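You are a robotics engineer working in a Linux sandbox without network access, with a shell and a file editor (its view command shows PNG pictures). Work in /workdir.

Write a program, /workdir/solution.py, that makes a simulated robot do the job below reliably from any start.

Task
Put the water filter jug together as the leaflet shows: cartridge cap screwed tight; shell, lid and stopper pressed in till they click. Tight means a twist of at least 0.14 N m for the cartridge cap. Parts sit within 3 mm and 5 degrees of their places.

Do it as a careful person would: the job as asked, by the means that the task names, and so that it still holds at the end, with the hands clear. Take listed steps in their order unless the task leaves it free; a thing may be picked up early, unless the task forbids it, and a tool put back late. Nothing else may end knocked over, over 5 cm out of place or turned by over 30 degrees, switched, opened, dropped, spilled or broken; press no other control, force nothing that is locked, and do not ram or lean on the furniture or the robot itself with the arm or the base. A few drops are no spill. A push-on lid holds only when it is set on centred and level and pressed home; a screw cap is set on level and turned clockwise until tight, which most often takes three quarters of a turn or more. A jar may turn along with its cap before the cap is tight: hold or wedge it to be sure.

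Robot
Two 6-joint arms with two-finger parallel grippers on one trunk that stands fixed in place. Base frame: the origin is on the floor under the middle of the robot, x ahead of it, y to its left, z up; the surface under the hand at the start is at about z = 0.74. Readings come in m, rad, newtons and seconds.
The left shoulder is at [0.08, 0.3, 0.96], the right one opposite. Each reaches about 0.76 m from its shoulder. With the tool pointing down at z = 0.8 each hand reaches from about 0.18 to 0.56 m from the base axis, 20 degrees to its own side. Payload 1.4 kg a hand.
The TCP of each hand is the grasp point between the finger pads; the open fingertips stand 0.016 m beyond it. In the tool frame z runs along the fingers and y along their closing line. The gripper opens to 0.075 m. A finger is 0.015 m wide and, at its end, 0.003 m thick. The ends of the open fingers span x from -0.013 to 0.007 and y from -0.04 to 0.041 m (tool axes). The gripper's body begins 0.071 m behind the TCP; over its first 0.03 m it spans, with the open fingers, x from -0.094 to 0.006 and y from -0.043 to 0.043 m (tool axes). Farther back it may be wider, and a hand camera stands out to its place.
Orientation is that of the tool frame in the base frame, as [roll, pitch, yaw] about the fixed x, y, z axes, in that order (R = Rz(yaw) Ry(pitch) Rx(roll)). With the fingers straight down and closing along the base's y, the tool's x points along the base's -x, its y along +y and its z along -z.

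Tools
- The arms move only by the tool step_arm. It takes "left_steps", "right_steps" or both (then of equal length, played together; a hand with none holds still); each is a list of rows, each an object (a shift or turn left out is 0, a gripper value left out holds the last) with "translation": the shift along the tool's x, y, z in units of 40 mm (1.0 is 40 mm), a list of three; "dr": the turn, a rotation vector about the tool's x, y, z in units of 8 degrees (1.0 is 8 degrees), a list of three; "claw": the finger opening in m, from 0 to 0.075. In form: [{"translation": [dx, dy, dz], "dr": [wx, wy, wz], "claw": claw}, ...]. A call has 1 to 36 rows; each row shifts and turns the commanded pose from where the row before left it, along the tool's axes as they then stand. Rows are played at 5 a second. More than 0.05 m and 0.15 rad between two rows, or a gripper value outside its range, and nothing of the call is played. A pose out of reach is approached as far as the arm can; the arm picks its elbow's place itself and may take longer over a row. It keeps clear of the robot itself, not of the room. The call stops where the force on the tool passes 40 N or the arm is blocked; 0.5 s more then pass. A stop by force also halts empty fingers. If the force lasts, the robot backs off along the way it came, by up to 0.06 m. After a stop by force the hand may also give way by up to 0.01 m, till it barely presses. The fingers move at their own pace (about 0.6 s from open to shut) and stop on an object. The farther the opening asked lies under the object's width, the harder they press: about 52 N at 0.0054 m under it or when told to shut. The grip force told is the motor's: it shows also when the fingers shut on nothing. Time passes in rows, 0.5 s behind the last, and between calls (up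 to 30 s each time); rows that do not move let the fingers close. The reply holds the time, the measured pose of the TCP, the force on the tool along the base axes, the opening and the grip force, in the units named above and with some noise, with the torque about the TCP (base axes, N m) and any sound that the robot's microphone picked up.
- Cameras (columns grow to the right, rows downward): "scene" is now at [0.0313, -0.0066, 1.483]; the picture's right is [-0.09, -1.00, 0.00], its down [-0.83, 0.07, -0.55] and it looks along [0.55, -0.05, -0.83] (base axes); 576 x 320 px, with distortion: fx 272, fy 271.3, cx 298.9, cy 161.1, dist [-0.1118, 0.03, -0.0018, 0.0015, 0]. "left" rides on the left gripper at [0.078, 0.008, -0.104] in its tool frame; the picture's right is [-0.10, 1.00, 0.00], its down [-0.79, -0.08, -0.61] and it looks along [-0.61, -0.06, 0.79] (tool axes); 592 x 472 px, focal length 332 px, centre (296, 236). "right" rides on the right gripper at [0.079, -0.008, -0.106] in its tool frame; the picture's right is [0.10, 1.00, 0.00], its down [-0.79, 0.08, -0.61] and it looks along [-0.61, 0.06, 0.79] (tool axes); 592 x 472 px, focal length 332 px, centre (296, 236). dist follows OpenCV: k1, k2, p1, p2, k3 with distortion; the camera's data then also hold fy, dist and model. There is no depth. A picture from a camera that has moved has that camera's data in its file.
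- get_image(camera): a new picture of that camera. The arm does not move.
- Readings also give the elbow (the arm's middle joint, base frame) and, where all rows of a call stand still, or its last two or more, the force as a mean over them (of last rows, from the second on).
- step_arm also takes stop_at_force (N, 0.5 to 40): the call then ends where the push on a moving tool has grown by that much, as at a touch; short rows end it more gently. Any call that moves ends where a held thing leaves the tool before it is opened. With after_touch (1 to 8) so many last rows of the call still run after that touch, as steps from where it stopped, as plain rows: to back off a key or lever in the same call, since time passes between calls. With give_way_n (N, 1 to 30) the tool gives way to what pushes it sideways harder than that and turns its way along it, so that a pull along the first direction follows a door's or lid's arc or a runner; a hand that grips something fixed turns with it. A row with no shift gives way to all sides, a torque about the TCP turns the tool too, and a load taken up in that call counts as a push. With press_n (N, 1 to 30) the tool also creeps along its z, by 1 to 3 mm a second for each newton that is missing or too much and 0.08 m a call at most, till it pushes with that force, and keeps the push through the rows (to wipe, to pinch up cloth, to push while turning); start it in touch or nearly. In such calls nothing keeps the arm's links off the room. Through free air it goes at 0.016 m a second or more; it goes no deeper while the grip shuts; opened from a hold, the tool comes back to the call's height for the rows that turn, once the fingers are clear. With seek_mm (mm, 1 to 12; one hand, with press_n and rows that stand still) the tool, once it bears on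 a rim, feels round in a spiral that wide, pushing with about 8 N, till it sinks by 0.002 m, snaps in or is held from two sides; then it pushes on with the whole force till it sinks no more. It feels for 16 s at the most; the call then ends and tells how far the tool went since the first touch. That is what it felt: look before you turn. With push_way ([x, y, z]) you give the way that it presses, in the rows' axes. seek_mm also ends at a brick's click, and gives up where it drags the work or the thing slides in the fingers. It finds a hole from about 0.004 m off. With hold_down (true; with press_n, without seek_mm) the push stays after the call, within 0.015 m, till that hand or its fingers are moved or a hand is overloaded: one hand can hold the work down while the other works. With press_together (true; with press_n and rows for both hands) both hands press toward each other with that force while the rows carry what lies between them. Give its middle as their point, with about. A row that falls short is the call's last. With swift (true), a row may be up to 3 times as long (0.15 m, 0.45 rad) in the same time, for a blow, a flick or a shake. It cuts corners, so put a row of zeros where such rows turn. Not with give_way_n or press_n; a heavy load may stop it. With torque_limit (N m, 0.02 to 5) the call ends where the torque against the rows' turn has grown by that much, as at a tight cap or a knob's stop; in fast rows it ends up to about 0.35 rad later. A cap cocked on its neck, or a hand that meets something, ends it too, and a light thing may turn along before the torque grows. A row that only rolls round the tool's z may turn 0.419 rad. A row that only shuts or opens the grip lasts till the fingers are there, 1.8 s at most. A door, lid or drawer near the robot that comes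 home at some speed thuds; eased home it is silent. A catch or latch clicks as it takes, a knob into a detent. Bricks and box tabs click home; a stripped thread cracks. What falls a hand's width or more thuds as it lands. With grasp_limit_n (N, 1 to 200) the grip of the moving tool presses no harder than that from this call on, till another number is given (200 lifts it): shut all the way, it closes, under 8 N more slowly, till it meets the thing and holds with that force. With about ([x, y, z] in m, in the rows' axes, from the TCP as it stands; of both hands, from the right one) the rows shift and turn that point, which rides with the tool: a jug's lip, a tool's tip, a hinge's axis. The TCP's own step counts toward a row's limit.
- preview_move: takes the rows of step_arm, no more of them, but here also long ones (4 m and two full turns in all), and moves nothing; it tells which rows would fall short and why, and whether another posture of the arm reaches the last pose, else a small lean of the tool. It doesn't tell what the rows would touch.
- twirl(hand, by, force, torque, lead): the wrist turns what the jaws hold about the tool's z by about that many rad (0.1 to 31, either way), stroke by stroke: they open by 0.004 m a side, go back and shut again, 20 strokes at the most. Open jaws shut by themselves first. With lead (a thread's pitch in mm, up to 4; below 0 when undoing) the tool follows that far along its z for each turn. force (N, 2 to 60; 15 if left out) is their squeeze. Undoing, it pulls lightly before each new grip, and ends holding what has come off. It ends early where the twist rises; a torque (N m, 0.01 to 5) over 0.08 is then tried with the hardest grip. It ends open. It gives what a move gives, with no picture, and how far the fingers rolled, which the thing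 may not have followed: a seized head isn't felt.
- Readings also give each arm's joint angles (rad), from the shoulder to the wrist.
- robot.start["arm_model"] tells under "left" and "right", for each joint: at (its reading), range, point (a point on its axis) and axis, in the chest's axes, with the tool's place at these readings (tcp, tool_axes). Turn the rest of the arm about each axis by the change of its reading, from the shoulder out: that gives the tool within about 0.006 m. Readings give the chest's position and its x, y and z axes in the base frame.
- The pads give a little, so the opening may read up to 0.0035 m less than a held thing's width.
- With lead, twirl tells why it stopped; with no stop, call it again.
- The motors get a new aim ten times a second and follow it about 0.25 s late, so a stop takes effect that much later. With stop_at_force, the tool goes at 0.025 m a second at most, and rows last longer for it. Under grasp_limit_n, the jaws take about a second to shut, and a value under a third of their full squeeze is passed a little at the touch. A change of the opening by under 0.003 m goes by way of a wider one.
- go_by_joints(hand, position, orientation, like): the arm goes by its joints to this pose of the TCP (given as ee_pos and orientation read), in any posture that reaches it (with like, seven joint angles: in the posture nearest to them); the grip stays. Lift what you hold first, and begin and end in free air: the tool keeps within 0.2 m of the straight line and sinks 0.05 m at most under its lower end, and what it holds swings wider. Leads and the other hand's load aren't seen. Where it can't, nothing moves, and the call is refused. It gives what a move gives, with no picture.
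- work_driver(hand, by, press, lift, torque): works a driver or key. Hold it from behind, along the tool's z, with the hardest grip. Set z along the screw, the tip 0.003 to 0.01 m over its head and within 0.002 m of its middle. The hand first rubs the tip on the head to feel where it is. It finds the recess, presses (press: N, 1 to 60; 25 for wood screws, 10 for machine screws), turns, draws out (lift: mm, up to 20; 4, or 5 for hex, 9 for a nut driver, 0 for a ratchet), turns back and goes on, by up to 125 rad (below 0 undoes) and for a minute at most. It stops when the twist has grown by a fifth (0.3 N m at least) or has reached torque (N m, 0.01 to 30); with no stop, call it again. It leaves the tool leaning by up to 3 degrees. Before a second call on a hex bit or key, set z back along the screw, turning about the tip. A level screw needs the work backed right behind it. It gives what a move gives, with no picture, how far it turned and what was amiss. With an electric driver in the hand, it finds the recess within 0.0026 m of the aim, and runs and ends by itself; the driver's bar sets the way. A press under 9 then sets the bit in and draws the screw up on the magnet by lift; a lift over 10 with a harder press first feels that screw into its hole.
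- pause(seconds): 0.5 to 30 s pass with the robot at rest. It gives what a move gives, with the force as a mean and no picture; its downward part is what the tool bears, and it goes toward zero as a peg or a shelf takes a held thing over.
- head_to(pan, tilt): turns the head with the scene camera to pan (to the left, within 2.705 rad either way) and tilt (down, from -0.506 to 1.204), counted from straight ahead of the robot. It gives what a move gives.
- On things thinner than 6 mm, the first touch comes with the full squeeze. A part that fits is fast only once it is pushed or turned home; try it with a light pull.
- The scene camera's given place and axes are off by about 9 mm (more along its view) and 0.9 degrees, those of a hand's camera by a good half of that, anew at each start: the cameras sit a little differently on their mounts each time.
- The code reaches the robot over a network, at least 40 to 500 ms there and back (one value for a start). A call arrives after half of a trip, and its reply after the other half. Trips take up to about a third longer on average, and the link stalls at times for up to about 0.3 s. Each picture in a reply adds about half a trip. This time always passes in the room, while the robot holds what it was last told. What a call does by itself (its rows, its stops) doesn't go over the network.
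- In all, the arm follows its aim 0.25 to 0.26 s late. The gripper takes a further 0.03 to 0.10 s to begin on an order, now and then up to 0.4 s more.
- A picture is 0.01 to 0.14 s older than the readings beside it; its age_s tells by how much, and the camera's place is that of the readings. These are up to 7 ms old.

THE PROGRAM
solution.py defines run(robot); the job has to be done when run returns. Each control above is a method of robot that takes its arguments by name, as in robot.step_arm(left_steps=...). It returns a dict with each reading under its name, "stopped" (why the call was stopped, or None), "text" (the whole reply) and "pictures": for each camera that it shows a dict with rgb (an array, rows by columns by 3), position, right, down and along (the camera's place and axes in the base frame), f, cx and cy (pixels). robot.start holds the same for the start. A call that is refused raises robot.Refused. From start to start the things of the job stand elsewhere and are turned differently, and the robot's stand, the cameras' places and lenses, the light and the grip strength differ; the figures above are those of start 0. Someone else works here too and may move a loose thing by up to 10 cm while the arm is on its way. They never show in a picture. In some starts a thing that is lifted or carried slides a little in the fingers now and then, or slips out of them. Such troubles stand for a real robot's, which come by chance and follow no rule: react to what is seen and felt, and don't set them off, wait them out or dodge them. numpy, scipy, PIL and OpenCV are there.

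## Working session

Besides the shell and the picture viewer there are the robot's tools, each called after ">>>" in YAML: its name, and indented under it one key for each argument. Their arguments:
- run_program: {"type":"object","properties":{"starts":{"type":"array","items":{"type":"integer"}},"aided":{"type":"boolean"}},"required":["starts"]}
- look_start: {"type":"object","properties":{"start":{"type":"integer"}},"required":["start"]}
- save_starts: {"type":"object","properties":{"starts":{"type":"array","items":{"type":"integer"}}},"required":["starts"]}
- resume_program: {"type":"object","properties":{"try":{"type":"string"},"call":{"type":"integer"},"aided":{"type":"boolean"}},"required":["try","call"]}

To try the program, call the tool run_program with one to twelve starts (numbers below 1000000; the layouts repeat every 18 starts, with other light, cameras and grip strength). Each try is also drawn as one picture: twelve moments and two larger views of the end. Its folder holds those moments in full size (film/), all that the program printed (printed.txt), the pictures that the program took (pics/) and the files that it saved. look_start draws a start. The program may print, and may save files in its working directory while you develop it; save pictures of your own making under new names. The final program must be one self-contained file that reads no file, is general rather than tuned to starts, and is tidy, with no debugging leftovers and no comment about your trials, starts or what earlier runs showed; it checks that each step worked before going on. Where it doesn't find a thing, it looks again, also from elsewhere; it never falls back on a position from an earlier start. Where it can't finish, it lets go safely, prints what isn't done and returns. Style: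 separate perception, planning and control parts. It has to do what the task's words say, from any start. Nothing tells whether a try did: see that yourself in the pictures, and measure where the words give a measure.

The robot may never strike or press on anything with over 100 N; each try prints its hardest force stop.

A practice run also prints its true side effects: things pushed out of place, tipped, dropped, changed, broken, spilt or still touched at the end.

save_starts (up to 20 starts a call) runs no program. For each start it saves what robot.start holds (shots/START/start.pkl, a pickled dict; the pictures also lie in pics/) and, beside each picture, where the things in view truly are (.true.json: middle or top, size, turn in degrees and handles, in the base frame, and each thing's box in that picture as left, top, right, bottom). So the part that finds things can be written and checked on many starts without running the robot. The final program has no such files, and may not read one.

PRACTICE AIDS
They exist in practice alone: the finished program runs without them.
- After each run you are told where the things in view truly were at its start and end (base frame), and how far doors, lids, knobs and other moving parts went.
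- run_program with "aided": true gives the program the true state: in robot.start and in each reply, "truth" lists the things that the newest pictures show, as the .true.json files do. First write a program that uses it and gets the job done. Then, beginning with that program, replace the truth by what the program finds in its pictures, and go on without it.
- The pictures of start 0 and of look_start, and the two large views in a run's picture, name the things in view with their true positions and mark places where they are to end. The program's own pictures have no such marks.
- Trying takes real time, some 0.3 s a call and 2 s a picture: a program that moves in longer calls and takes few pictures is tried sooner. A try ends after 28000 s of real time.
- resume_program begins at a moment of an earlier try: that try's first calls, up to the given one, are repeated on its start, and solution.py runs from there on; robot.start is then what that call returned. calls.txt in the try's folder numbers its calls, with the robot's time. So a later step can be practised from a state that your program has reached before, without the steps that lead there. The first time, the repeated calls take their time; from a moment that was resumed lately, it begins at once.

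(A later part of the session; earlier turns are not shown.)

```bash
cd /workdir && cat src/50_planning.py
```

```text
# ======================================================================================
# Planning: grasps, regrasps and paths
# ======================================================================================

PINCH = MM * np.array([-2.0, 0, 8])  # the point between the pads that a part's axis passes through
TIP_CORNERS = MM * np.array([(5.0, 0, 16.5), (-9, 0, 14)])
HEADINGS = np.arange(0, 360, 10) * DEG
REGRASP_COST = 3.0
BLIND_ROOM = 0.025  # the clearance wanted where no picture guides the hand
CRAMPED = 20.0  # the cost of a pose that leaves no room for corrections
CAMERA_IN_TOOL = np.array([0.079, 0, -0.106])


def hand_balls(opening):
    """Balls that cover a hand, in tool axes: x, y, z, radius, and the room wanted around each."""
    half = opening / 2 / MM
    balls = [(x, side * (half + y), z, radius, room) for side in (1, -1) for x, y, z, radius, room in (
        (3, 1.5, 14.5, 2, 4), (-7, 1.5, 12, 2, 4), (2, 3, 0, 3.5, 6), (-16, 3, 0, 3.5, 6), (0, 5, -15, 5.5, 10),
        (-27, 5, -15, 5.5, 10), (-3, 9, -33, 9, 15), (-38, 9, -33, 9, 15), (-7, 13, -57, 13, 20), (-35, 13, -57, 13, 20),
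        (-62, 13, -59, 13, 20))]
    balls += [(x, y, -82, 16, 22) for x in (-80, -44, -9) for y in (-32, 0, 32)]
    balls += [(-44, 0, -120, 34, 25), (-44, 0, -170, 38, 30), (20, 0, -120, 10, 25), (55, 0, -120, 10, 25), (87, 0, -117, 22, 25)]
    return MM * np.array(balls, float)


def load_balls(held):
    """Balls that cover a part in the hand."""
    radius = min(held.shape.height / 2, 0.02)
    e1, e2 = across(held.axis)
    return np.array([(*(held.at(h) + (held.shape.radius - radius) * (np.cos(a) * e1 + np.sin(a) * e2)), 1.15 * radius, 0.02)
                     for h in (radius, held.shape.height - radius) for a in np.arange(8) * np.pi / 4])


def grasp(part, grip, lean, side=1):
    """The part as it lies in the tool frame when the fingers hold it, leaning from its axis."""
    if grip.lengthwise:
        return Body(part, PINCH - [0, grip.height, 0], [0, 1, 0], grip)
    axis = -np.array([np.sin(lean), 0, np.cos(lean)])
    height = grip.height + (0 if grip.any_side else max((PINCH - TIP_CORNERS) @ axis, key=lambda depth: depth * np.cos(lean)))
    return Body(part, PINCH - height * axis + [0, side * grip.wall, 0], axis, grip)


def grasps_of(part):
    return [(hand, grasp(part, grip, lean, side)) for hand in SIDES for grip in part.grips
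            for side in ((1, -1) if grip.wall else (1,)) for lean in grip.leans]


def touch(part, lean):
    """The part as it lies in the tool frame when the fingertips rest on its top."""
    axis = -np.array([np.sin(lean), 0, np.cos(lean)])
    return Body(part, TIP_CORNERS[0] - part.height * axis, axis)


def lean_of(held):
    return float(np.arctan2(-held.axis[0], -held.axis[2]))


def as_planned(held):
    """A held part without the millimetres by which the fingers have missed their grip."""
    return grasp(held.shape, held.grip, lean_of(held), np.sign(held.foot[1]))


def carrying(pose, held, body):
    """The tool pose nearest to a given one at which a held part coincides with a body."""
    R = swing(pose.R @ held.axis, body.axis) @ pose.R
    return Pose(R, body.foot - R @ held.foot)


def all_round(held, body):
    """The tool poses, all round a body's axis, at which a held part coincides with it."""
    R = Rotation.from_rotvec(HEADINGS[:, None] * body.axis).as_matrix() @ swing(held.axis, body.axis)
    return R, body.foot - R @ held.foot


def backing(R):
    """The way along which a hand comes to a part on the table and leaves it."""
    return unit(UP - R[..., 2])


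def headroom(part):
    """The way from where a part is let go in the jug up to where it is clear of everything there."""
    return (max(TANK.height * (part is not TANK), part.mouth) + 0.022 - part.release) * UP


def least_awkward(options):
    cost, *choice = min(options, key=lambda option: option[0], default=[np.inf])
    if not np.isfinite(cost):
        raise Trouble("neither hand can get there")
    return choice


def opening_at(held, body):
    """How wide the fingers open to take a body: less where it lies in the jug."""
    return min(MAX_OPENING, held.grip.width + 0.012) if on_jug(body) else held.grip.opening


class Planner:
    def __init__(self, scene):
        self.scene = scene
        self.failed = []  # hands and poses with which taking a part did not work

    def room(self, hand, joints, opening, held=None, ignore=(), beside=None, blind=False):
        """For each posture: the least clearance of the arm, as a share of the clearance wanted."""
        centres, radius, wanted = self.arm_balls(hand, joints, opening, held)
        distance = self.scene.distance(centres.reshape(-1, 3), ignore).reshape(centres.shape[:2])
        if beside is not None:
            for centre, size in zip(*beside):
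                distance = np.minimum(distance, np.linalg.norm(centres - centre, axis=2) - size)
        return ((distance - radius) / (BLIND_ROOM if blind else wanted)).min(1)

    @staticmethod
    def arm_balls(hand, joints, opening, held=None):
        R, p, places = place_links(hand, joints)
        balls = hand_balls(opening) if held is None else np.vstack([hand_balls(opening), load_balls(held)])
        centres = np.concatenate([p[:, None] + balls[:, :3] @ R.transpose(0, 2, 1), places], axis=1)
        return centres, np.r_[balls[:, 3], [0.048] * 5, [0.036] * 2], np.r_[balls[:, 4], [0.03] * 7]

    def cost(self, hand, R, p, opening, shifts, ignore, blind=False):
        """How awkward tool poses are: infinite if they can't be taken, or not with their shifts."""
        joints, slack = solve_joints(hand, R, p)
        cost = np.full(len(p), np.inf)
        good = np.flatnonzero(slack > 0.03)
        if not len(good):
            return cost
        R, p, slack = R[good], p[good], slack[good]
        room = self.room(hand, joints[good], opening, ignore=ignore, blind=blind)
        sideways = unit(np.cross(UP, p - arm_base(hand)))
        for shift in shifts:
            shifted, more = solve_joints(hand, R, p + np.broadcast_to(shift, (len(cost), 3))[good])
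            slack = np.minimum(slack, more)
            room = np.minimum(room, self.room(hand, shifted, opening, ignore=ignore))
        possible = (slack > 0) & (room > 0)
        for nod in (4 * DEG, -4 * DEG):
            slack = np.minimum(slack, solve_joints(hand, Rotation.from_rotvec(nod * sideways).as_matrix() @ R, p)[1])
        strain = 2 * np.exp(-slack / 0.12) + 6 * np.exp(-2.2 * room.clip(0)) + 0.12 * (joints[good, 4:] ** 2).sum(1)
        cost[good] = np.where(possible, strain + CRAMPED * ((slack < 0.01) | (room < 0.15)), np.inf)
        return cost

    @staticmethod
    def cheapest(cost, R, p):
        best = int(np.argmin(cost))
        return float(cost[best]), Pose(R[best], p[best])

    def on_table(self, hand, held, body):
        """The best pose in which to take a body from the table, or leave it there, with a grasp."""
        alike = [body, turned_over(body)] if body.shape is BLOCK else [body]
        R, p = (np.concatenate(column) for column in zip(*(all_round(as_planned(held), other) for other in alike)))
        cost = self.cost(hand, R, p, opening_at(held, body), [0.045 * backing(R), 0.04 * UP], [body.shape])
        for other, pose in self.failed:
            same = (np.linalg.norm(p - pose.p, axis=1) < 0.04) & ((R * pose.R).sum((1, 2)) > 1 + 2 * np.cos(17 * DEG))
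            cost += 4 * same * (other == hand)
        return self.cheapest(cost + 1.5 * R[:, 2, 1] ** 2, R, p)

    def round_jug(self, hand, held, opening):
        """The cost of each pose, all round, in which a hand holds a part at its place in the jug, and those poses."""
        part, lean = held.shape, lean_of(held)
        R, p = all_round(as_planned(held), self.scene.seated(part, part.release))
        excess = 1.5 * (abs(lean - 10 * DEG) / (part.lean - 10 * DEG)) ** 3 + CRAMPED * (abs(lean) > part.lean + 5 * DEG)
        return self.cost(hand, R, p, opening, [headroom(part)], [part, JUG]) + excess, R, p

    def at_jug(self, hand, held):
        """The best pose in which to let a part go at its place in the jug."""
        if held.grip is not held.shape.grips[0]:
            return np.inf, None
        return self.cheapest(*self.round_jug(hand, held, held.grip.width))

    @staticmethod
    def coming_in(hand, held, pose):
        """How a pose over the jug is displaced at each stage of the way there. The tank would hide the jug
        from the hand's camera, so it comes in from aside and from behind."""
        if held.shape is not TANK:
            return [Pose()]
        aside = 0.14 * np.sign(held.foot[1]) / norm(flat(pose.p - arm_base(hand)))
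        shifts = np.outer((0.06, 0.04, 0.02, 0), unit(flat(pose.R[:, 0])))
        back = next((shift for shift in shifts if slack_at(hand, pose.shifted(shift)) > 0.05), shifts[-1])
        return [Pose(p=share * back).turned(rot_z(share * aside), arm_base(hand)) for share in (1, 0.6, 0)]

    def turning(self, part):
        """How best to turn a fitted part clockwise: the hand, the grasp, the first pose and the angle of a stroke."""
        options = []
        for hand in SIDES:
            for held in (grasp(part, part.grips[0], lean) for lean in np.arange(0, 41, 5) * DEG):
                cost, R, p = self.round_jug(hand, held, held.grip.width + 0.012)
                for steps in (2, 4, 6, 8):
                    worst = np.max([np.roll(cost, k) for k in range(steps + 2)], axis=0)
                    total, pose = self.cheapest(worst + 12 / steps, R, p)
                    options.append((total, hand, held, pose, steps * HEADINGS[1]))
        return least_awkward(options)

    def pressing(self, part, force):
        """How best to push on a fitted part: the hand, the part as it then lies under the fingers, and the pose."""
        options, body = [], self.scene.seated(part)
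        for hand in SIDES:
            for lean in np.arange(10, 46, 5) * DEG:
                R, p = all_round(touch(part, lean), body)
                cost, pose = self.cheapest(self.cost(hand, R, p, part.press, [0.06 * UP], [part, JUG]), R, p)
                if np.isfinite(cost):
                    slack = slack_at(hand, pushing_aim(hand, pose, -force * UP, body.top))
                    options.append((cost + 3 * np.exp(-slack / 0.15) + 2 * lean, hand, touch(part, lean), pose))
        return least_awkward(options)

    def laying_aside(self, hand, held):
        """Where to set a held part down: upright if that can be done, or else in any way."""
        for tilt in (*held.shape.rests, *np.arange(20, 180, 20) * DEG):
            options = [(self.on_table(hand, held, place)[0], place) for place in self.resting_places(held.shape, tilt)]
            if any(np.isfinite(cost) for cost, _ in options):
                break
        return least_awkward(options)[0]

    def resting_places(self, part, tilt):
        """Free places on the board and the table where a part could be set down at a tilt."""
        bodies = []
        for spot in self.scene.free_spots(part, 0.05 if tilt == 0 else 0.08):
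            for azimuth in np.arange(0, 360, 30) * DEG if 0 < tilt < 3 else [0]:
                bodies.append(self.scene.lying(part, spot, tilted(tilt, azimuth)))
        return bodies

    def picking(self, body):
        """How best to take a part from the table: the hand, the grasp and the pose. If it can't go straight into
        the jug with ease, also places where it may be set down for a new grasp, each with the cost of going on."""
        part, grasps = body.shape, grasps_of(body.shape)
        outlay, poses = zip(*(self.on_table(hand, held, body) for hand, held in grasps))
        onward = np.array([self.at_jug(hand, held)[0] for hand, held in grasps])
        places, leaving, taking, upright, from_there = [], [], [], [], []
        for effort, tilt in enumerate(sorted([*part.rests, *part.rights]), 1):
            if (outlay + onward).min() < min(effort * (REGRASP_COST + 2), CRAMPED):
                break
            for place in self.resting_places(part, tilt):
                costs = np.array([self.on_table(hand, held, place)[0] for hand, held in grasps])
                places.append(place)
                leaving.append(costs)
                if tilt == 0:
                    upright.append((place.centre, costs))
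                elif tilt in part.rights:
                    costs = min(upright, key=lambda spot: norm(spot[0] - place.centre))[1] + 1 + 3 * tilt
                taking.append(costs)
            for _ in range(4 if places else 0):
                from_there = REGRASP_COST + (taking + onward).min(1)
                onward = np.minimum(onward, (leaving + from_there[:, None]).min(0))
        (hand, held), pose = least_awkward(list(zip(outlay + onward, grasps, poses)))
        return hand, held, pose, list(zip(from_there, places))

    def next_stop(self, hand, held, stops):
        """Where a held part is best set down for a new grasp; None if it is to go straight into the jug."""
        return least_awkward([(self.at_jug(hand, held)[0], None)]
                             + [(self.on_table(hand, held, place)[0] + cost, place) for cost, place in stops])[0]

    def viewpoint(self, body, hands=SIDES, avoid=(), lean=0.0, distance=0.19, facings=()):
        """A hand and a pose from which its camera sees a body well, from another side than the poses to avoid
        and, if bearings to face are given, along one of these."""
        options, target = [], body.centre
        for hand in hands:
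            yaws, leans, farther = (a.ravel() for a in np.meshgrid(
                bearing(target - arm_base(hand)) + np.arange(-90, 91, 10) * DEG, np.arange(-10, 41, 10) * DEG, (0, 0.04, 0.09)))
            R = np.array([tool_axes(a, b) for a, b in zip(yaws, leans)])
            camera = target - R @ unit([-0.45, 0, 0.9]) * (distance + body.shape.height / 2 + farther)[:, None]
            p = camera - R @ CAMERA_IN_TOOL
            cost = 2 * self.cost(hand, R, p, MAX_OPENING, [], [], blind=True) + 5 * (leans - lean) ** 2 + 12 * farther
            line = target + np.linspace(0.1, 0.9, 9)[:, None, None] * (camera - target)
            gap = self.scene.distance(line.reshape(-1, 3), [body.shape], ground=False).reshape(9, -1).min(0)
            cost += 2 * np.exp(-gap.clip(-0.01) / 0.012)
            cost += np.min([25 * np.abs(wrap(yaws - facing)) for facing in facings] or [0], axis=0)
            for pose in avoid:
                cost += 4 * np.exp(-np.linalg.norm(camera - pose.apply(CAMERA_IN_TOOL), axis=1) / 0.06)
            least, pose = self.cheapest(cost, R, p)
            options.append((least, hand, pose))
        return least_awkward(options)

    def path(self, hand, start, goal, opening, held, beside):
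        """Postures through which an arm gets from one pose to another, clear of everything; None if there are none."""
        ends = np.array([joints_at(hand, start), joints_at(hand, goal)])
        ignore = [held.shape] if held else []
        room_at_ends = self.room(hand, ends, opening, held, ignore, beside, blind=True)

        def shortfall(route):
            joints = np.vstack([np.linspace(a, b, 2 + int(np.abs(b - a).max() / 0.035)) for a, b in zip(route, route[1:])])
            away = np.abs(joints[:, None] - ends).max(2)
            wanted = np.minimum(1.2, (room_at_ends - 0.15 + 2.5 * away).min(1))
            room = self.room(hand, joints, opening, held, ignore, beside, blind=True)
            return (wanted - room).max()

        def raised(pose, z, pull):
            outward = flat(pose.p - arm_base(hand))
            p = pose.p - unit(outward) * min(pull, max(0.0, norm(outward) - 0.25)) + max(0.0, z - pose.p[2]) * UP
            trials = [Pose(rot(np.cross(unit(outward), UP) * nod) @ pose.R, p) for nod in np.arange(0, 70, 5) * DEG]
            return next((joints_at(hand, t) for t in trials if slack_at(hand, t) > 0.08), joints_at(hand, pose))

        levels = [(z, pull) for z in (0.86, 0.93, 1.0, 1.06, 1.12) for pull in (0, 0.1, 0.3)]
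        firsts = [ends[0]] + [raised(start, *level) for level in levels]
        lasts = [ends[1]] + [raised(goal, *level) for level in levels]
        routes = [np.array([ends[0], a, b, ends[1]]) for a in np.unique(firsts, axis=0) for b in np.unique(lasts, axis=0)]
        routes.sort(key=lambda route: np.linalg.norm(np.diff(route, axis=0), axis=1).sum())
        best, least = None, 0.6
        for route in routes:
            lack = shortfall(route)
            if lack <= 0:
                return route
            if lack < least:
                best, least = route, lack
        return best
```

```bash
cd /workdir && cat src/35_survey.py src/40_kinematics.py src/60_control.py
```

```text
# ======================================================================================
# Perception: searching a picture by colour
# ======================================================================================

SPOTTED = 0.3  # the least score at which a patch of colour may be a part


class Survey:
    """Finds the board, the jug and the parts in a view by their colours and silhouettes."""

    def __init__(self, view):
        self.view = view
        small = cv2.pyrDown(view.rgb) + 10
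        palest = small[small.min(2) >= np.percentile(small.min(2), 96)].mean(0)
        r, g, b = np.moveaxis(small * np.clip(palest.mean() / palest, 0.88, 1.14), 2, 0)
        light = np.percentile(r[r / b >= min(1.4, np.percentile(r / b, 90))], 92)
        blue = ramp(b / r, 0.95, 1.5) * ramp(r / light, 0.75, 0.55)
        tints = {"blue": blue, "yellow": ramp((g - b) / r, 0.27, 0.43) * ramp(r / g, 0.9, 1.0),
                 "white": ramp(b / light, 0.45, 0.8) * ramp(b / r, 0.7, 0.9) * (1 - blue),
                 "black": ramp(r / light, 0.55, 0.35) * ramp(b / r, 1.5, 1.25) * ramp(b / r, 0.6, 0.85)}
        self.tints = {colour: (tint * view.free[::2, ::2]).astype(np.float32) for colour, tint in tints.items()}

    def board(self):
        """The frame of the board's upper face and its length as seen, or None."""
        yellow = cv2.morphologyEx(self.tints["yellow"], cv2.MORPH_OPEN, np.ones((5, 5)))
        points = self.view.on_level(2 * np.argwhere(yellow > 0.5)[:, ::-1], BOARD_Z)
        if len(points) < 500:
            return None
        board = Pose(p=np.median(points, axis=0))
        for margin in (0.05, 0.05, 0.05, 0.02):
            near = points[box_distance(board.inverse().apply(points), 0, BOARD_SIZE) < margin]
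            if len(near) < 500:
                return None
            middle, size, angle = cv2.minAreaRect(near[:, :2].astype(np.float32))
            board = Pose(rot_z(((angle + 45) % 90 - 45) * DEG), (*middle, BOARD_Z))
        return board.shifted((min(size) - BOARD_SIZE[0]) / 2 * board.R[:, 0]), max(size) + 4 * MM

    def silhouettes(self, bodies):
        return [cv2.convexHull(np.rint(8 * self.view.project(body.rims())).astype(np.int32)) for body in bodies]

    def erase(self, bodies):
        """Marks the area of bodies as explained."""
        for body, hull in zip(bodies, self.silhouettes(bodies)):
            cv2.fillConvexPoly(self.tints[body.shape.colour], hull, 0, shift=4)
            cv2.polylines(self.tints[body.shape.colour], [hull], True, 0, 3, shift=4)

    def match(self, bodies, radius):
        """Shifts bodies of one colour over the table to where that colour fills them and ends at their outline."""
        view, centre = self.view, bodies[0].centre
        scale = view.f / norm(centre - view.camera.p) / 2
        middle, tint = view.project(centre) / 2, self.tints[bodies[0].shape.colour]
        reach, ring = int(radius * scale) + 1, max(2, int(0.008 * scale))
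        if np.any(middle < -reach) or np.any(middle > np.add(tint.shape[::-1], reach)) or scale > 1500:
            return 0.0, np.zeros(3)
        hulls = self.silhouettes(bodies)
        low, high = np.vstack(hulls).min((0, 1)) // 16 - ring, np.vstack(hulls).max((0, 1)) // 16 + ring + 2
        fine = np.zeros(4 * (high - low)[::-1], np.float32)
        for hull in hulls:
            cv2.fillConvexPoly(fine, hull - 16 * low + 6, 1, shift=2)
        inside = cv2.resize(fine, None, fx=0.25, fy=0.25, interpolation=cv2.INTER_AREA)
        around = cv2.dilate(inside, cv2.getStructuringElement(cv2.MORPH_ELLIPSE, (2 * ring + 1,) * 2)) - inside
        area = cv2.warpAffine(tint, np.c_[np.eye(2), reach - low], (high - low + 2 * reach).tolist())
        _, score, _, best = cv2.minMaxLoc(cv2.matchTemplate(area, inside / inside.sum() - around / around.sum(), cv2.TM_CCORR))
        return score, view.on_level(2 * (middle + best - reach), centre[2]) - centre

    def jug(self, scene):
        """The match and the place of the jug, with what is in it, found by its handle."""
        trials = []
        for spot in scene.board.apply([(x, y, 0) for x in (-0.06, 0.06) for y in (-0.18, -0.06, 0.06, 0.18)]):
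            for azimuth in np.arange(0, 360, 15) * DEG:
                jug = Jug(spot, UP, heading(azimuth))
                score, shift = self.match(jug.pieces()[1:], 0.065)
                trials.append((score, jug.shifted(shift)))
        fits = []
        for score, jug in best_first(trials)[:12]:
            jug = jug.shifted(self.match(jug.pieces()[1:], 0.015)[1])
            stack = [Body(part, jug.at(TANK_OVER_JUG + part.seat)) for part in scene.inserted]
            match, (jug, *_) = refine(self.view, jug.pieces() + stack, (), (8, 6, 4, 3, 2, 1.5), (0.02, 0.02, 1e-4), (1e-3, 1e-3, 0.2))
            fits.append((match * (score > SPOTTED), Jug(flat(jug.foot) + BOARD_Z * UP, UP, jug.handle)))
        return best_first(fits)[0]

    def near(self, scene, part, spot):
        """The best score and body for a part that lies close to a spot, in any likely way."""
        trials = []
        for axis in scene.likely_axes(part, spot):
            body = scene.lying(part, spot, axis)
            score, shift = self.match([body], 0.02)
            trials.append((score - 0.04 * body.tilt, body.shifted(shift)))
        return best_first(trials)[0]

    def anywhere(self, scene, part):
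        """The best score and body for a part on the table, away from where it is known not to be."""
        trials = []
        for spot in scene.board.apply([(x, y, 0) for x in (-0.15, -0.05, 0.05, 0.15) for y in np.arange(-0.5, 0.51, 0.1)]):
            body = scene.lying(part, spot, UP)
            score, shift = self.match([body], 0.055)
            if scene.may_hold(part, body.centre + shift):
                trials.append((score, body.centre + shift))
        return best_first([(0.0, None)] + [self.near(scene, part, spot) for _, spot in best_first(trials)[:6]])[0]

    def update(self, scene, parts):
        """Brings the places of these loose parts up to date. One that is not seen stays where it was."""
        floor = rod("glare", "white", scene.jug.foot, scene.jug.at(4 * MM), JUG.radius)
        stack = [scene.seated(part) for part in scene.inserted]
        self.erase([floor, *scene.jug.pieces()[1:], *stack, *(b for b in scene.loose.values() if b.shape not in parts)])
        missing = []
        for part in sorted(parts, key=lambda part: -part.radius):
            score, body = self.near(scene, part, scene.loose[part].centre) if part in scene.loose else (0, None)
            if score > SPOTTED:
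                scene.loose[part] = body
                self.erase([body])
            elif not (body and stack and self.view.overlap(stack[0], scene.loose[part])):
                missing.append(part)
        for part in missing:
            score, body = self.anywhere(scene, part)
            if score > SPOTTED:
                scene.loose[part] = body
                self.erase([body])


# ======================================================================================
# Planning: the arm's kinematics
# ======================================================================================

SIDES = {"left": 1, "right": -1}
POINTING_DOWN = np.diag([-1.0, 1.0, -1.0])
UPPER_ARM, FOREARM, FOREARM_BEND = 0.264, np.hypot(0.245, 0.06), np.arctan2(0.06, 0.245)
WRIST_LINK, WRIST_IN_TOOL = 0.074, np.array([-0.044, 0, -0.1663])
# Joints: base turn, shoulder, elbow, wrist pitch, wrist sway, wrist roll.
JOINT_LOW = np.array([-1.9, -1.2, FOREARM_BEND + 0.25, -1.536, -1.536, -2.059])
JOINT_HIGH = np.array([1.9, 2.059, 2.9, 1.536, 1.536, 2.059])
JOINT_STIFFNESS = np.array([80.0, 80, 80, 10, 10, 10])


def arm_base(hand):
    return np.array([0.06, 0.3 * SIDES[hand], 0.96])


def tool_axes(yaw, lean):
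    """The fingers point down, leaning toward the direction yaw; the camera is on the other side."""
    return rot_z(yaw) @ rot_y(-lean) @ POINTING_DOWN


def solve_joints(hand, R, p):
    """Joint angles for tool poses (n, 3, 3), (n, 3), and how far each posture is from the nearest limit."""
    wrist = p + R @ WRIST_IN_TOOL - arm_base(hand)
    base = np.arctan2(wrist[:, 1], wrist[:, 0])
    M = Rotation.from_rotvec(-base[:, None] * UP).as_matrix() @ R @ POINTING_DOWN
    pitch = np.arctan2(M[:, 0, 2], M[:, 2, 2])
    out = np.hypot(wrist[:, 0], wrist[:, 1]) - 0.02 + WRIST_LINK * np.sin(pitch)
    up = wrist[:, 2] + WRIST_LINK * np.cos(pitch)
    bend = np.arccos(np.clip((out ** 2 + up ** 2 - UPPER_ARM ** 2 - FOREARM ** 2) / (2 * UPPER_ARM * FOREARM), -1, 1))
    shoulder = np.arctan2(out, up) - np.arctan2(FOREARM * np.sin(bend), UPPER_ARM + FOREARM * np.cos(bend))
    elbow = bend + FOREARM_BEND
    joints = np.c_[base, shoulder, elbow, np.pi + pitch - shoulder - elbow,
                   -np.arcsin(M[:, 1, 2].clip(-1, 1)), np.arctan2(M[:, 1, 0], M[:, 1, 1])]
    unstretched = (UPPER_ARM + FOREARM - 0.004 - np.hypot(out, up)) / 0.15
    return joints, np.c_[joints - JOINT_LOW, JOINT_HIGH - joints, unstretched].min(1)


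def joints_at(hand, pose):
    return solve_joints(hand, pose.R[None], pose.p[None])[0][0]


def slack_at(hand, pose):
    return float(solve_joints(hand, pose.R[None], pose.p[None])[1][0])


def within_reach(hand, pose, point=np.zeros(3)):
    """The pose, made to lean a little about a point of the tool where the joints require it."""
    sideways = np.cross(unit(flat(pose.p - arm_base(hand))), UP)
    poses = (pose.turned(rot(nod * DEG * sideways), pose.apply(point)) for nod in (0, 1.5, -1.5, 3, -3, 4.5, 6))
    return next((other for other in poses if slack_at(hand, other) > 0), pose)


def place_links(hand, joints):
    """For postures (n, 6): the tool's axes and place, and five places along the forearm and two on the wrist's motor."""
    base, shoulder, elbow, wrist, sway, roll = joints.T
    outward = np.c_[np.cos(base), np.sin(base), 0 * base]

    def link(length, angle):
        return length * (np.sin(angle)[:, None] * outward + np.cos(angle)[:, None] * UP)

    at_elbow = arm_base(hand) + 0.02 * outward + link(UPPER_ARM, shoulder)
    at_forearm = at_elbow + link(FOREARM, shoulder + elbow - FOREARM_BEND)
    pitch = shoulder + elbow + wrist
    turn = Rotation.from_euler("ZYX", np.c_[base, pitch - np.pi, sway]) * Rotation.from_rotvec(roll[:, None] * UP)
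    R = turn.as_matrix() @ POINTING_DOWN
    at_wrist = at_forearm + link(WRIST_LINK, pitch)
    places = [*np.linspace(at_elbow, at_forearm, 5), *(at_wrist + link(length, pitch - np.pi / 2) for length in (0.055, 0.082))]
    return R, at_wrist - R @ WRIST_IN_TOOL, np.stack(places, axis=1)


def poses_at(hand, joints):
    return [Pose(R, p) for R, p in zip(*place_links(hand, np.atleast_2d(joints))[:2])]


def pushing_aim(hand, pose, force, point):
    """What to command so that the soft joints, held at a pose, push with a force at a point, without torque."""
    joints = joints_at(hand, pose)
    local = pose.inverse().apply(point)
    here, *nudged = (p.apply(local) for p in poses_at(hand, joints + 1e-5 * np.eye(7, 6, -1)))
    torques = (np.array(nudged) - here) @ force / 1e-5
    return poses_at(hand, joints + torques / JOINT_STIFFNESS)[0]


# ======================================================================================
# Control: one arm
# ======================================================================================

TWIST_STEP = 5 * DEG


class Link:
    """The robot, its latest readings, and how many clicks are still to be heard: a joint that pops open adds one."""

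    def __init__(self, robot):
        self.robot, self.readings, self.clicks_due = robot, dict(robot.start), 0

    def call(self, tool, **arguments):
        try:
            reply = getattr(self.robot, tool)(**arguments)
        except self.robot.Refused as refusal:
            raise Trouble(f"the robot refused a move: {refusal}")
        self.readings.update(reply)
        heard = " ".join(line for line in reply["text"].splitlines() if line.startswith("heard"))
        self.clicks_due = max(0, self.clicks_due + heard.count("pop") - heard.count("snap") - heard.count("click"))
        return reply

    def picture(self, camera):
        return self.call("get_image", camera=camera)["pictures"][camera]


def eased(count):
    """Shares of a way for so many rows, slow at both ends."""
    speed = np.minimum(np.minimum(np.arange(count), np.arange(count)[::-1]) + 1, 3)
    return np.cumsum(speed) / speed.sum()


class Arm:
    def __init__(self, link, hand):
        self.link, self.hand = link, hand
        self.aim = self.pose  # the commanded pose, which the soft joints trail
        self.held = None  # the part in the fingers, in the tool frame
        self.stated_mount = self.mount = None

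    @property
    def pose(self):
        readings = self.link.readings
        return Pose(Rotation.from_euler("xyz", readings[f"{self.hand}_orientation"]).as_matrix(), readings[f"{self.hand}_ee_pos"])

    @property
    def opening(self):
        return float(self.link.readings[f"{self.hand}_grip_width"])

    @property
    def force(self):
        return np.array(self.link.readings[f"{self.hand}_ft_force"], float)

    @property
    def torque(self):
        return np.array(self.link.readings[f"{self.hand}_wrist_torque"], float)

    def play(self, poses, claw=None, **options):
        """Commands poses row by row. Gives why the robot stopped, or None."""
        now, commanded, *slacks = (slack_at(self.hand, pose) for pose in (self.pose, self.aim, *poses))
        if min(slacks) < min(0.0, now, commanded) - 0.02:
            raise Trouble("the pose is out of reach")
        poses = [a.toward(b, (i + 1) / count) for a, b in zip([self.aim, *poses], poses)
                 for count in [1 + int(max(np.divide(a.gap(b), (0.045, 0.14))))] for i in range(count)]
        for first in range(0, len(poses), 36):
            rows = []
            for pose in poses[first:first + 36]:
                step = self.aim.inverse() @ pose
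                rows.append({"translation": (step.p / 0.04).tolist(), "dr": (rotvec(step.R) / (8 * DEG)).tolist()})
                self.aim = pose
            if claw is not None:
                rows[0]["claw"] = float(np.clip(claw, 0, MAX_OPENING))
            stopped = self.link.call("step_arm", **{f"{self.hand}_steps": rows}, **options)["stopped"]
            if stopped:
                self.aim = self.pose
                return stopped
        return None

    def glide(self, poses, claw=None):
        """Commands poses on a way that should be free."""
        stopped = self.play(poses, claw)
        if stopped:
            raise Trouble(f"the arm was stopped ({stopped})")

    def line(self, goal, pace=0.012):
        goal = within_reach(self.hand, goal)
        distance, angle = self.aim.gap(goal)
        count = int(np.ceil(max(distance / pace, angle / (5 * pace), 1)))
        self.glide([self.aim.toward(goal, share) for share in eased(count + 2 * (count > 1))])

    def back_off(self, shift):
        """Takes the hand away by a shift. It stops short where the joints require it."""
        goals = (within_reach(self.hand, self.aim.shifted(share * shift)) for share in (1, 0.7, 0.4))
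        self.line(next((goal for goal in goals if slack_at(self.hand, goal) > 0), self.aim))

    def follow(self, route, claw=None):
        """Goes through postures, and checks the commanded pose against the readings at the end."""
        joints = np.vstack([np.linspace(a, b, 25) for a, b in zip(route, route[1:])])
        poses = poses_at(self.hand, joints)
        pace = (0.025, 0.1) if self.held else (0.036, 0.125)
        length = np.cumsum([0] + [max(np.divide(a.gap(b), pace)) + 1e-9 for a, b in zip(poses, poses[1:])])
        marks = eased(int(length[-1]) + 3) * length[-1]
        self.glide(poses_at(self.hand, np.array([np.interp(marks, length, column) for column in joints.T]).T), claw)
        if self.aim.gap(self.pose)[0] > 0.025:
            raise Trouble("something holds the hand back")
        self.aim = self.aim.toward(self.pose, 0.25)

    def settle(self, goal, tolerance=0.8 * MM, point=np.zeros(3), tries=6):
        """Nudges the command until a point of the tool is, by the readings, where the goal has it."""
        for attempt in range(tries):
            miss, turn = goal.apply(point) - self.pose.apply(point), rotvec(goal.R @ self.pose.R.T)
            crooked = attempt < 2 and norm(turn) > 0.8 * DEG
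            if norm(miss * [1, 1, 0.5]) < tolerance and not crooked:
                return
            strained = self.aim.gap(self.pose)[0] > 0.011
            if norm(miss) > (0.006 if strained else 0.015):
                raise Trouble("something holds the hand back")
            if strained:
                return
            aim = self.aim.turned(rot(0.7 * turn * crooked), self.aim.apply(point))
            self.glide([aim.shifted(0.7 * miss)] * 2)

    def reach(self, goal, tolerance=0.8 * MM, point=np.zeros(3), pace=0.012):
        goal = within_reach(self.hand, goal, point)
        self.line(goal, pace)
        self.settle(goal, tolerance, point)

    def miss(self, goal, point):
        return goal.apply(point) - self.pose.apply(point)

    def steady(self, goal, point, tolerance=0.4 * MM, tries=5):
        """Brings a point of the tool plumb over where the goal has it."""
        for _ in range(tries):
            miss = flat(self.miss(goal, point))
            if norm(miss) < tolerance:
                return
            self.glide([self.aim.shifted(0.7 * miss)])

    def lower(self, goal, point, step=2.5 * MM):
        """Lets a point of the tool down to where the goal has it, keeping it plumb. Gives whether it got there."""
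        lags = []
        while (miss := self.miss(goal, point))[2] < -0.7 * MM:
            lags.append(self.pose.p[2] - self.aim.p[2])
            if lags[-1] > np.clip(lags[0], 0, 0.003) + 0.006:
                return False
            self.glide([self.aim.shifted(0.6 * flat(miss) + max(miss[2], -step) * UP)])
        return True

    def bear_down(self, point, most):
        """Pushes down at a point of the tool, harder and harder, till something clicks."""
        pose = self.pose
        for force in range(4, most + 1, 2):
            if not self.link.clicks_due or self.play([pushing_aim(self.hand, pose, -force * UP, pose.apply(point))]):
                break
        self.line(pose, 0.02)

    def twist(self, point, angle, push, limit):
        """Turns clockwise about the upright through a point of the tool, pushing down.
        Gives whether the turn ended early because the torque had grown by the limit."""
        start = self.pose
        pivot = start.apply(point)
        first, *aims = (pushing_aim(self.hand, start.turned(rot_z(-turn), pivot), -push * UP, pivot)
                        for turn in np.linspace(0, angle, 1 + round(angle / TWIST_STEP)))
        self.line(first, 0.02)
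        return bool(self.play(aims, torque_limit=limit))

    def grip(self, opening):
        """Sets the fingers and waits till they stand."""
        for _ in range(4):
            before = self.opening
            self.play([self.aim] * 2, opening)
            if abs(self.opening - opening) < MM or abs(self.opening - before) < 0.3 * MM:
                return

    def has(self, grip):
        """Whether the shut fingers stand as far apart as they should in a grip."""
        return max(grip.width - 0.006, 0.0004) < self.opening < grip.width + (0.011 if grip.wall else 0.005)

    def calibrate(self):
        shots = []
        for opening in (0.035, MAX_OPENING):
            self.grip(opening)
            shots.append((self.link.picture(self.hand), self.opening))
        self.stated_mount = self.pose.inverse() @ camera_of(shots[-1][0])
        match, self.mount = calibrate_mount(shots, self.stated_mount)
        return match

    def look(self):
        """A view from the hand's camera, and the tool's pose that goes with it."""
        picture = self.link.picture(self.hand)
        tool = camera_of(picture) @ self.stated_mount.inverse()
        view = View(picture, tool @ self.mount)
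        view.cover_gripper(tool, self.opening)
        return view, tool
```

```bash
cd /workdir && cat dev/log.py tmp/off.py tmp/st.py; ls runs | tail -30; ls tmp
```

```text
# ---- development logging (not part of the final program)
import time, pickle, traceback, functools, os
np.set_printoptions(precision=1,suppress=True,linewidth=200)
cv2.setNumThreads(1)
LOG=open('log.txt','w');CALLS=open('moves.txt','w');D={'n':0,'t':0,'tiles':[],'depth':0,'fits':[],'job':None,'pic':0,'truth':{}}
def log(*a):
    print(f"[{D['n']} t{D['t']:.0f}]",*a,file=LOG,flush=True)
def mm(v): return np.round(np.asarray(v)*1000,1)
def show(b): return f"{b.shape.name} c{mm(b.centre)} ax{np.round(b.axis[:2]/DEG,1)} tilt{b.tilt/DEG:.1f}"
_call=Link.call
def call(self,tool,**kw):
    r=_call(self,tool,**kw);D['n']+=1;D['t']=r.get('time',D['t'])
    if tool=='get_image':
        D['pic']=D['n']
        for t in r.get('truth',[]): D['truth'][t['name']]=t
    hand=next((h for h in SIDES if h+'_steps' in kw),None)
    if hand and D['job']:
        a=D['job'].arms[hand];D.setdefault('tz',[]).append(int(round(a.torque[2]*100)))
        print(D['n'],f"t{D['t']:.1f}",hand[0],len(kw[hand+'_steps']),'p',mm(a.pose.p),'lag',mm(a.aim.p-a.pose.p),np.round(rotvec(a.aim.R@a.pose.R.T)/DEG,1),'F',a.force,'T',np.round(a.torque*100).astype(int),f'w{a.opening*1000:.1f}','q',np.round(joints_at(hand,a.pose)/DEG,1),'dq',np.round((joints_at(hand,a.aim)-joints_at(hand,a.pose))*1000).astype(int),file=CALLS,flush=True)
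    if r.get('stopped'): log('STOPPED',r['stopped'])
    for line in r['text'].split('\n'):
        if any(w in line.lower() for w in ('click','thud','crack','sound','heard','short')): log('TEXT',line[:300])
    return r
Link.call=call
def tile(view,bodies,others,label,size=300):
    pts,tan,con=outline(view,bodies,others)
    if len(pts)<3: pts=np.array([bodies[0].foot,bodies[0].top]);tan=np.ones((2,3));con=0*tan
    uv=view.project(pts);off,cl=view.edges(uv,view.normals(pts,tan),con,1.0)
    c=(uv.min(0)+uv.max(0))/2;z=size/((uv.max(0)-uv.min(0)).max()*1.15+30)
    M=np.array([[-z,0,size/2+z*c[0]],[0,-z,size/2+z*c[1]]])
    im=cv2.warpAffine((255*(view.rgb[:,:,::-1]/255)**.8).astype(np.uint8),M,(size,size),flags=cv2.INTER_CUBIC)
    for p,o,k in zip(uv@M[:,:2].T+M[:,2],off,cl):
        cv2.circle(im,tuple(np.rint(p*16).astype(int)),12,(0,200,0) if k>.4 and abs(o)<1 else (0,0,255),-1,cv2.LINE_AA,4)
    cv2.putText(im,label,(2,14),0,.45,(0,0,0),3);cv2.putText(im,label,(2,14),0,.45,(0,255,255),1)
    return im
def keep(view,start,found,others,match,label):
    D['tiles'].append(tile(view,found,others,f"{D['pic']} {label} {match:.2f}"))
    pack=lambda bs:[(b.shape.name,b.foot,b.axis,getattr(b,'handle',None)) for b in bs if b.shape.name!='handle']
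    D['fits'].append(dict(pic=D['pic'],label=label,match=match,camera=(view.camera.R,view.camera.p),free=np.packbits(view.free),start=pack(start),found=pack(found),others=pack(others)))
    log('   ',label,f'{match:.2f}',show(found[0]),'moved',mm(found[0].centre-start[0].centre))
def caller():
    import sys
    return sys._getframe(2).f_code.co_name
_locate,_recognise=locate,recognise
def locate(view,bodies,others=(),*a,**k):
    m,f=_locate(view,bodies,others,*a,**k)
    if not D['depth']: keep(view,bodies,f,others,m,caller())
    return m,f
def recognise(view,scene,guess,*a,**k):
    D['depth']+=1
    try: m,b=_recognise(view,scene,guess,*a,**k)
    finally: D['depth']-=1
    if not D['depth'] and b: keep(view,[guess],[b],scene.bodies([guess.shape]),m,caller())
    return m,b
_roj=recognise_on_jug
def recognise_on_jug(view,scene,part):
    D['depth']+=1
    try: m,b=_roj(view,scene,part)
    finally: D['depth']-=1
    keep(view,[scene.seated(part)],[b or scene.seated(part)],scene.bodies([part]),m,'on_jug');truth_line();return m,b
def truth_line():
    T=D['truth']
    if 'filter jug' not in T or not D['job'].scene: return
    j=T['filter jug'];o=np.array(j['centre'])-.0245*heading(j['yaw']*DEG);o[2]=.876
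    log('  TRUTH jug',mm(o[:2]),j['yaw'],'|',' | '.join(f"{p.name} {mm(np.array(t['centre'])-o-p.height/2*UP)} y{t['yaw']:.0f} t{t['tilt']}" for p in PARTS for t in [T.get(NAMES[p])] if t and norm(flat(np.array(t['centre'])-o))<.06))
def snapshot(job):
    B=lambda b:b and (b.shape.name,b.foot.tolist(),b.axis.tolist(),b.shape.grips.index(b.grip) if b.grip else 0)
    Q=lambda p:(p.R.tolist(),p.p.tolist());S=job.scene
    if not S: return
    D.setdefault('states',{})[D['n']]=dict(arms={h:(Q(a.aim),B(a.held),Q(a.stated_mount),Q(a.mount)) for h,a in job.arms.items()},board=Q(S.board),eye=S.eye.tolist(),head=job.head_error.tolist(),done=[p.name for p in job.done],heard=job.link.clicks_due,jug=(S.jug.foot.tolist(),S.jug.axis.tolist(),S.jug.handle.tolist()),loose=[B(b) for b in S.loose.values()],inserted=[p.name for p in S.inserted],readings={k:np.asarray(v).tolist() for k,v in job.link.readings.items() if k.startswith(('left_','right_'))},n=D['n'])
def restore(job,st):
    SH={s.name:s for s in (JUG,*PARTS)};B=lambda b:b and Body(SH[b[0]],b[1],b[2],SH[b[0]].grips[b[3] if len(b)>3 else 0])
    for h,(aim,held,sm,m) in st['arms'].items():
        a=job.arms[h];a.aim,a.held,a.stated_mount,a.mount=Pose(*aim),B(held),Pose(*sm),Pose(*m)
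    S=job.scene=Scene(Pose(*st['board']),np.array(st['eye']));job.head_error=np.array(st['head']);job.done=[SH[n] for n in st['done']];job.link.clicks_due=st['heard'] if isinstance(st['heard'],int) else 0;S.jug=Jug(*st['jug']);S.loose={SH[b[0]]:B(b) for b in st['loose']};S.inserted=[SH[n] for n in st['inserted']]
    job.planner=Planner(S);D['n']=st['n']
def traced(cls,name):
    f=getattr(cls,name)
    @functools.wraps(f)
    def g(self,*a,**k):
        log(name,*[x.name if isinstance(x,Shape) else x.hand if isinstance(x,Arm) else show(x) if isinstance(x,Body) else f'{x:.4f}' if isinstance(x,float) else str(x) if isinstance(x,Exception) else '' for x in a])
        if name in ('fetch','insert','press','screw','centre_tank','fit','recover'): snapshot(self)
        try: return f(self,*a,**k)
        except Trouble as e:
            if not hasattr(e,'seen'): e.seen=1;log('TROUBLE in',name,':',e)
            raise
    setattr(cls,name,g)
for n,f in list(vars(Job).items()):
    if callable(f) and not isinstance(f,staticmethod) and n not in ('__init__','other','park','take_fix','check_held','run','overview','travel','let_go','hover','search','stroke','latch','persevere','withdraw'): traced(Job,n)
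_lower=Arm.lower
def lower(self,goal,point,*a,**k):
    m0=self.miss(goal,point);r=_lower(self,goal,point,*a,**k);log('  lower',r,'miss',mm(m0),'->',mm(self.miss(goal,point)));return r
Arm.lower=lower
_twist=Arm.twist
def twist(self,*a,**k):
    p0=self.pose;r=_twist(self,*a,**k);D.setdefault('bits',[]).append(f"{p0.gap(self.pose)[1]/DEG:.0f}:{'STOP' if r else int(round(self.torque[2]*100))}");return r
Arm.twist=twist
_stroke=Job.stroke
def stroke(self,*a,**k):
    D['bits']=[];r=_stroke(self,*a,**k);log('  twist',*D['bits']);return r
Job.stroke=stroke
_bear=Arm.bear_down
def bear_down(self,*a,**k):
    n0=D['n'];_bear(self,*a,**k);log('  bear_down steps',D['n']-n0-1,'due',self.link.clicks_due)
Arm.bear_down=bear_down
_seat,_toff=seat_of,tank_offset
def seat_of(view,tank,part,others):
    m,h,t=_seat(view,tank,part,others);b=Body(part,tank.at(h),tank.axis);keep(view,[b],[b],others,m,'seat');log(f'  SEAT {part.name} {m:.2f} h {h*1000:.1f} tilt {t/DEG:.1f}');return m,h,t
def tank_offset(view,stack,handle):
    D['depth']+=1;m,o=_toff(view,stack,handle);D['depth']-=1;j=Jug(stack[0].at(-TANK_OVER_JUG)-o,stack[0].axis,handle);keep(view,[j],[j],stack,m,'offset');log(f'  OFFSET {m:.2f}',mm(o),'sight',np.round(unit(stack[0].foot-view.camera.p),1));truth_line();return m,o
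_upd,_sj=Survey.update,Survey.jug
def update(self,scene,parts):
    _upd(self,scene,parts);log('  SURVEY',*[f"{p.name.split()[-1]} {mm(scene.loose[p].centre[:2]).astype(int)}" if p in scene.loose else p.name+' --' for p in parts])
def sjug(self,scene):
    m,j=_sj(self,scene);log(f'  JUG {m:.2f}',mm(j.foot[:2]),f'{bearing(j.handle)/DEG:.0f}');return m,j
Survey.update,Survey.jug=update,sjug
_fix=Job.take_fix
def take_fix(self,arm,*a,**k):
    fix=_fix(self,arm,*a,**k)
    txt=''
    if arm.held:
        p=fix.place_of(arm.pose,arm.held);txt=f'held foot {mm(p.foot)} tilt {p.tilt/DEG:.1f} | in hand {mm(arm.held.foot)} lean {lean_of(arm.held)/DEG:.1f} side {arm.held.axis[1]/DEG:.1f}'
    log('  FIX',mm(fix.origin),np.round(rotvec(fix.skew.R)[:2]/DEG,1),txt);truth_line()
    return fix
Job.take_fix=take_fix
def run(robot):
    t0,c0=time.time(),time.process_time()
    if 'STATE' in globals(): robot.start={**STATE['readings'],**robot.start}
    job=D['job']=Job(robot)
    try:
        if 'STATE' in globals(): restore(job,STATE);resumed(job)
        else: job.run()
    except Exception as e:
        log(traceback.format_exc());print('EXC',repr(e)[:200])
    T=D['tiles']
    for i in range(0,len(T),30):
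        ims=T[i:i+30];ims=ims+[ims[0]*0]*(-len(ims)%6)
        cv2.imwrite(f'fits{i//30}.jpg',np.vstack([np.hstack(ims[j:j+6]) for j in range(0,len(ims),6)]))
    pickle.dump(D.get('states'),open('states.pkl','wb'))
    pickle.dump(D['fits'],open('fits.pkl','wb'))
    print(f"calls {D['n']} sim {D['t']:.0f} wall {time.time()-t0:.0f} cpu {time.process_time()-c0:.0f}")
import sys,json,pickle,glob,time,os; sys.path.insert(0,'/workdir/tmp')
from sol import *
import sol
np.set_printoptions(precision=1,suppress=True,linewidth=170)
SH={s.name:s for s in (JUG,*PARTS)}
src=open('/workdir/dev/log.py').read(); exec(src[src.index('def tile'):src.index('def keep')]); exec(src[src.index('def mm'):src.index('_call=')])
def pics(run):
    calls=[int(l.split()[0]) for l in open(f'/workdir/runs/{run}/calls.txt') if 'get_image' in l]
    fs=sorted((f for f in glob.glob(f'/workdir/runs/{run}/pics/*.png') if '/000_' not in f),key=lambda f:int(os.path.basename(f).split('_')[0]))
    return dict(zip(calls[len(calls)-len(fs):],fs))
def picture(f):
    p=json.load(open(f[:-3]+'json'));p['rgb']=cv2.imread(f)[:,:,::-1];return p
def unpack(bs): return [x for b in bs for x in (Jug(b[1],b[2],b[3] if len(b)>3 else (0,-1,0)).pieces() if b[0]=='jug' else [Body(SH[b[0]],b[1],b[2])])]
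def fits(run,sel=lambda r:True):
    P=pics(run)
    for r in pickle.load(open(f'/workdir/runs/{run}/fits.pkl','rb')):
        r['name']=r['found'][0][0]
        if not sel(r): continue
        v=View(picture(P[r['pic']]),Pose(*r['camera']));v.free=np.unpackbits(r['free'])[:v.free.size].reshape(v.free.shape)
        for k in ('start','found','others'): r[k]=unpack(r[k])
        yield v,r
def grid(ims,c):
    ims=ims+[ims[0]*0]*(-len(ims)%c); return np.vstack([np.hstack(ims[i:i+c]) for i in range(0,len(ims),c)])
from off import *
def state(run,call):
    S=pickle.load(open(f'/workdir/runs/{run}/states.pkl','rb'));st=S[max(k for k in S if k<=call)]
    B=lambda b:b and Body(SH[b[0]],b[1],b[2],SH[b[0]].grips[b[3]])
    s=Scene(Pose(*st['board']),np.array(st['eye']));s.jug=Jug(*st['jug']);s.loose={SH[b[0]]:B(b) for b in st['loose']};s.inserted=[SH[n] for n in st['inserted']]
    return s,st
def tight(pl,hand,pose,opening,ignore):
    c,r,w=pl.arm_balls(hand,joints_at(hand,pose)[None],opening);d=pl.scene.distance(c[0],ignore)-r
    i=np.argsort(d/w)[:3];return [(mm(pose.inverse().apply(c[0][k])).round().tolist(),round(d[k]*1000,1)) for k in i]
013_start38
013_start40
013_start42
013_start43
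013_start44
013_start45
013_start47
013_start50
013_start51
014_start0
015_start0
016_start55
016_start56
016_start58
016_start60
016_start61
016_start62
016_start63
016_start65
016_start68
016_start71
017_start0
018_start21
018_start27
018_start61
018_start68
018_start71
018_start74
018_start77
018_start78
a.png
a1.py
a10.py
a11.py
a2.py
a3.py
a4.py
a5.py
a6.py
a7.py
a8.py
a9.py
all_a.png
all_b.png
b.png
b1.py
b10.py
b11.py
b12.py
b13.py
b2.py
b3.py
b4.py
b5.py
b6.py
b7.py
b8.py
b9.py
bias.py
c1.txt
c2.txt
col.pkl
cover.py
cover2.py
ed.py
fing.py
fit0.pkl
kin0.py
kin1.py
lagfit.py
leaf0.png
m1.txt
m2.txt
mock.py
off.py
offs.pkl
p1.txt
p2.txt
plan_test.py
prof.py
rec0.pkl
rec1.pkl
sol.py
st.py
surv.py
t.py
tab.py
tl.py
v1.png
v1.py
```

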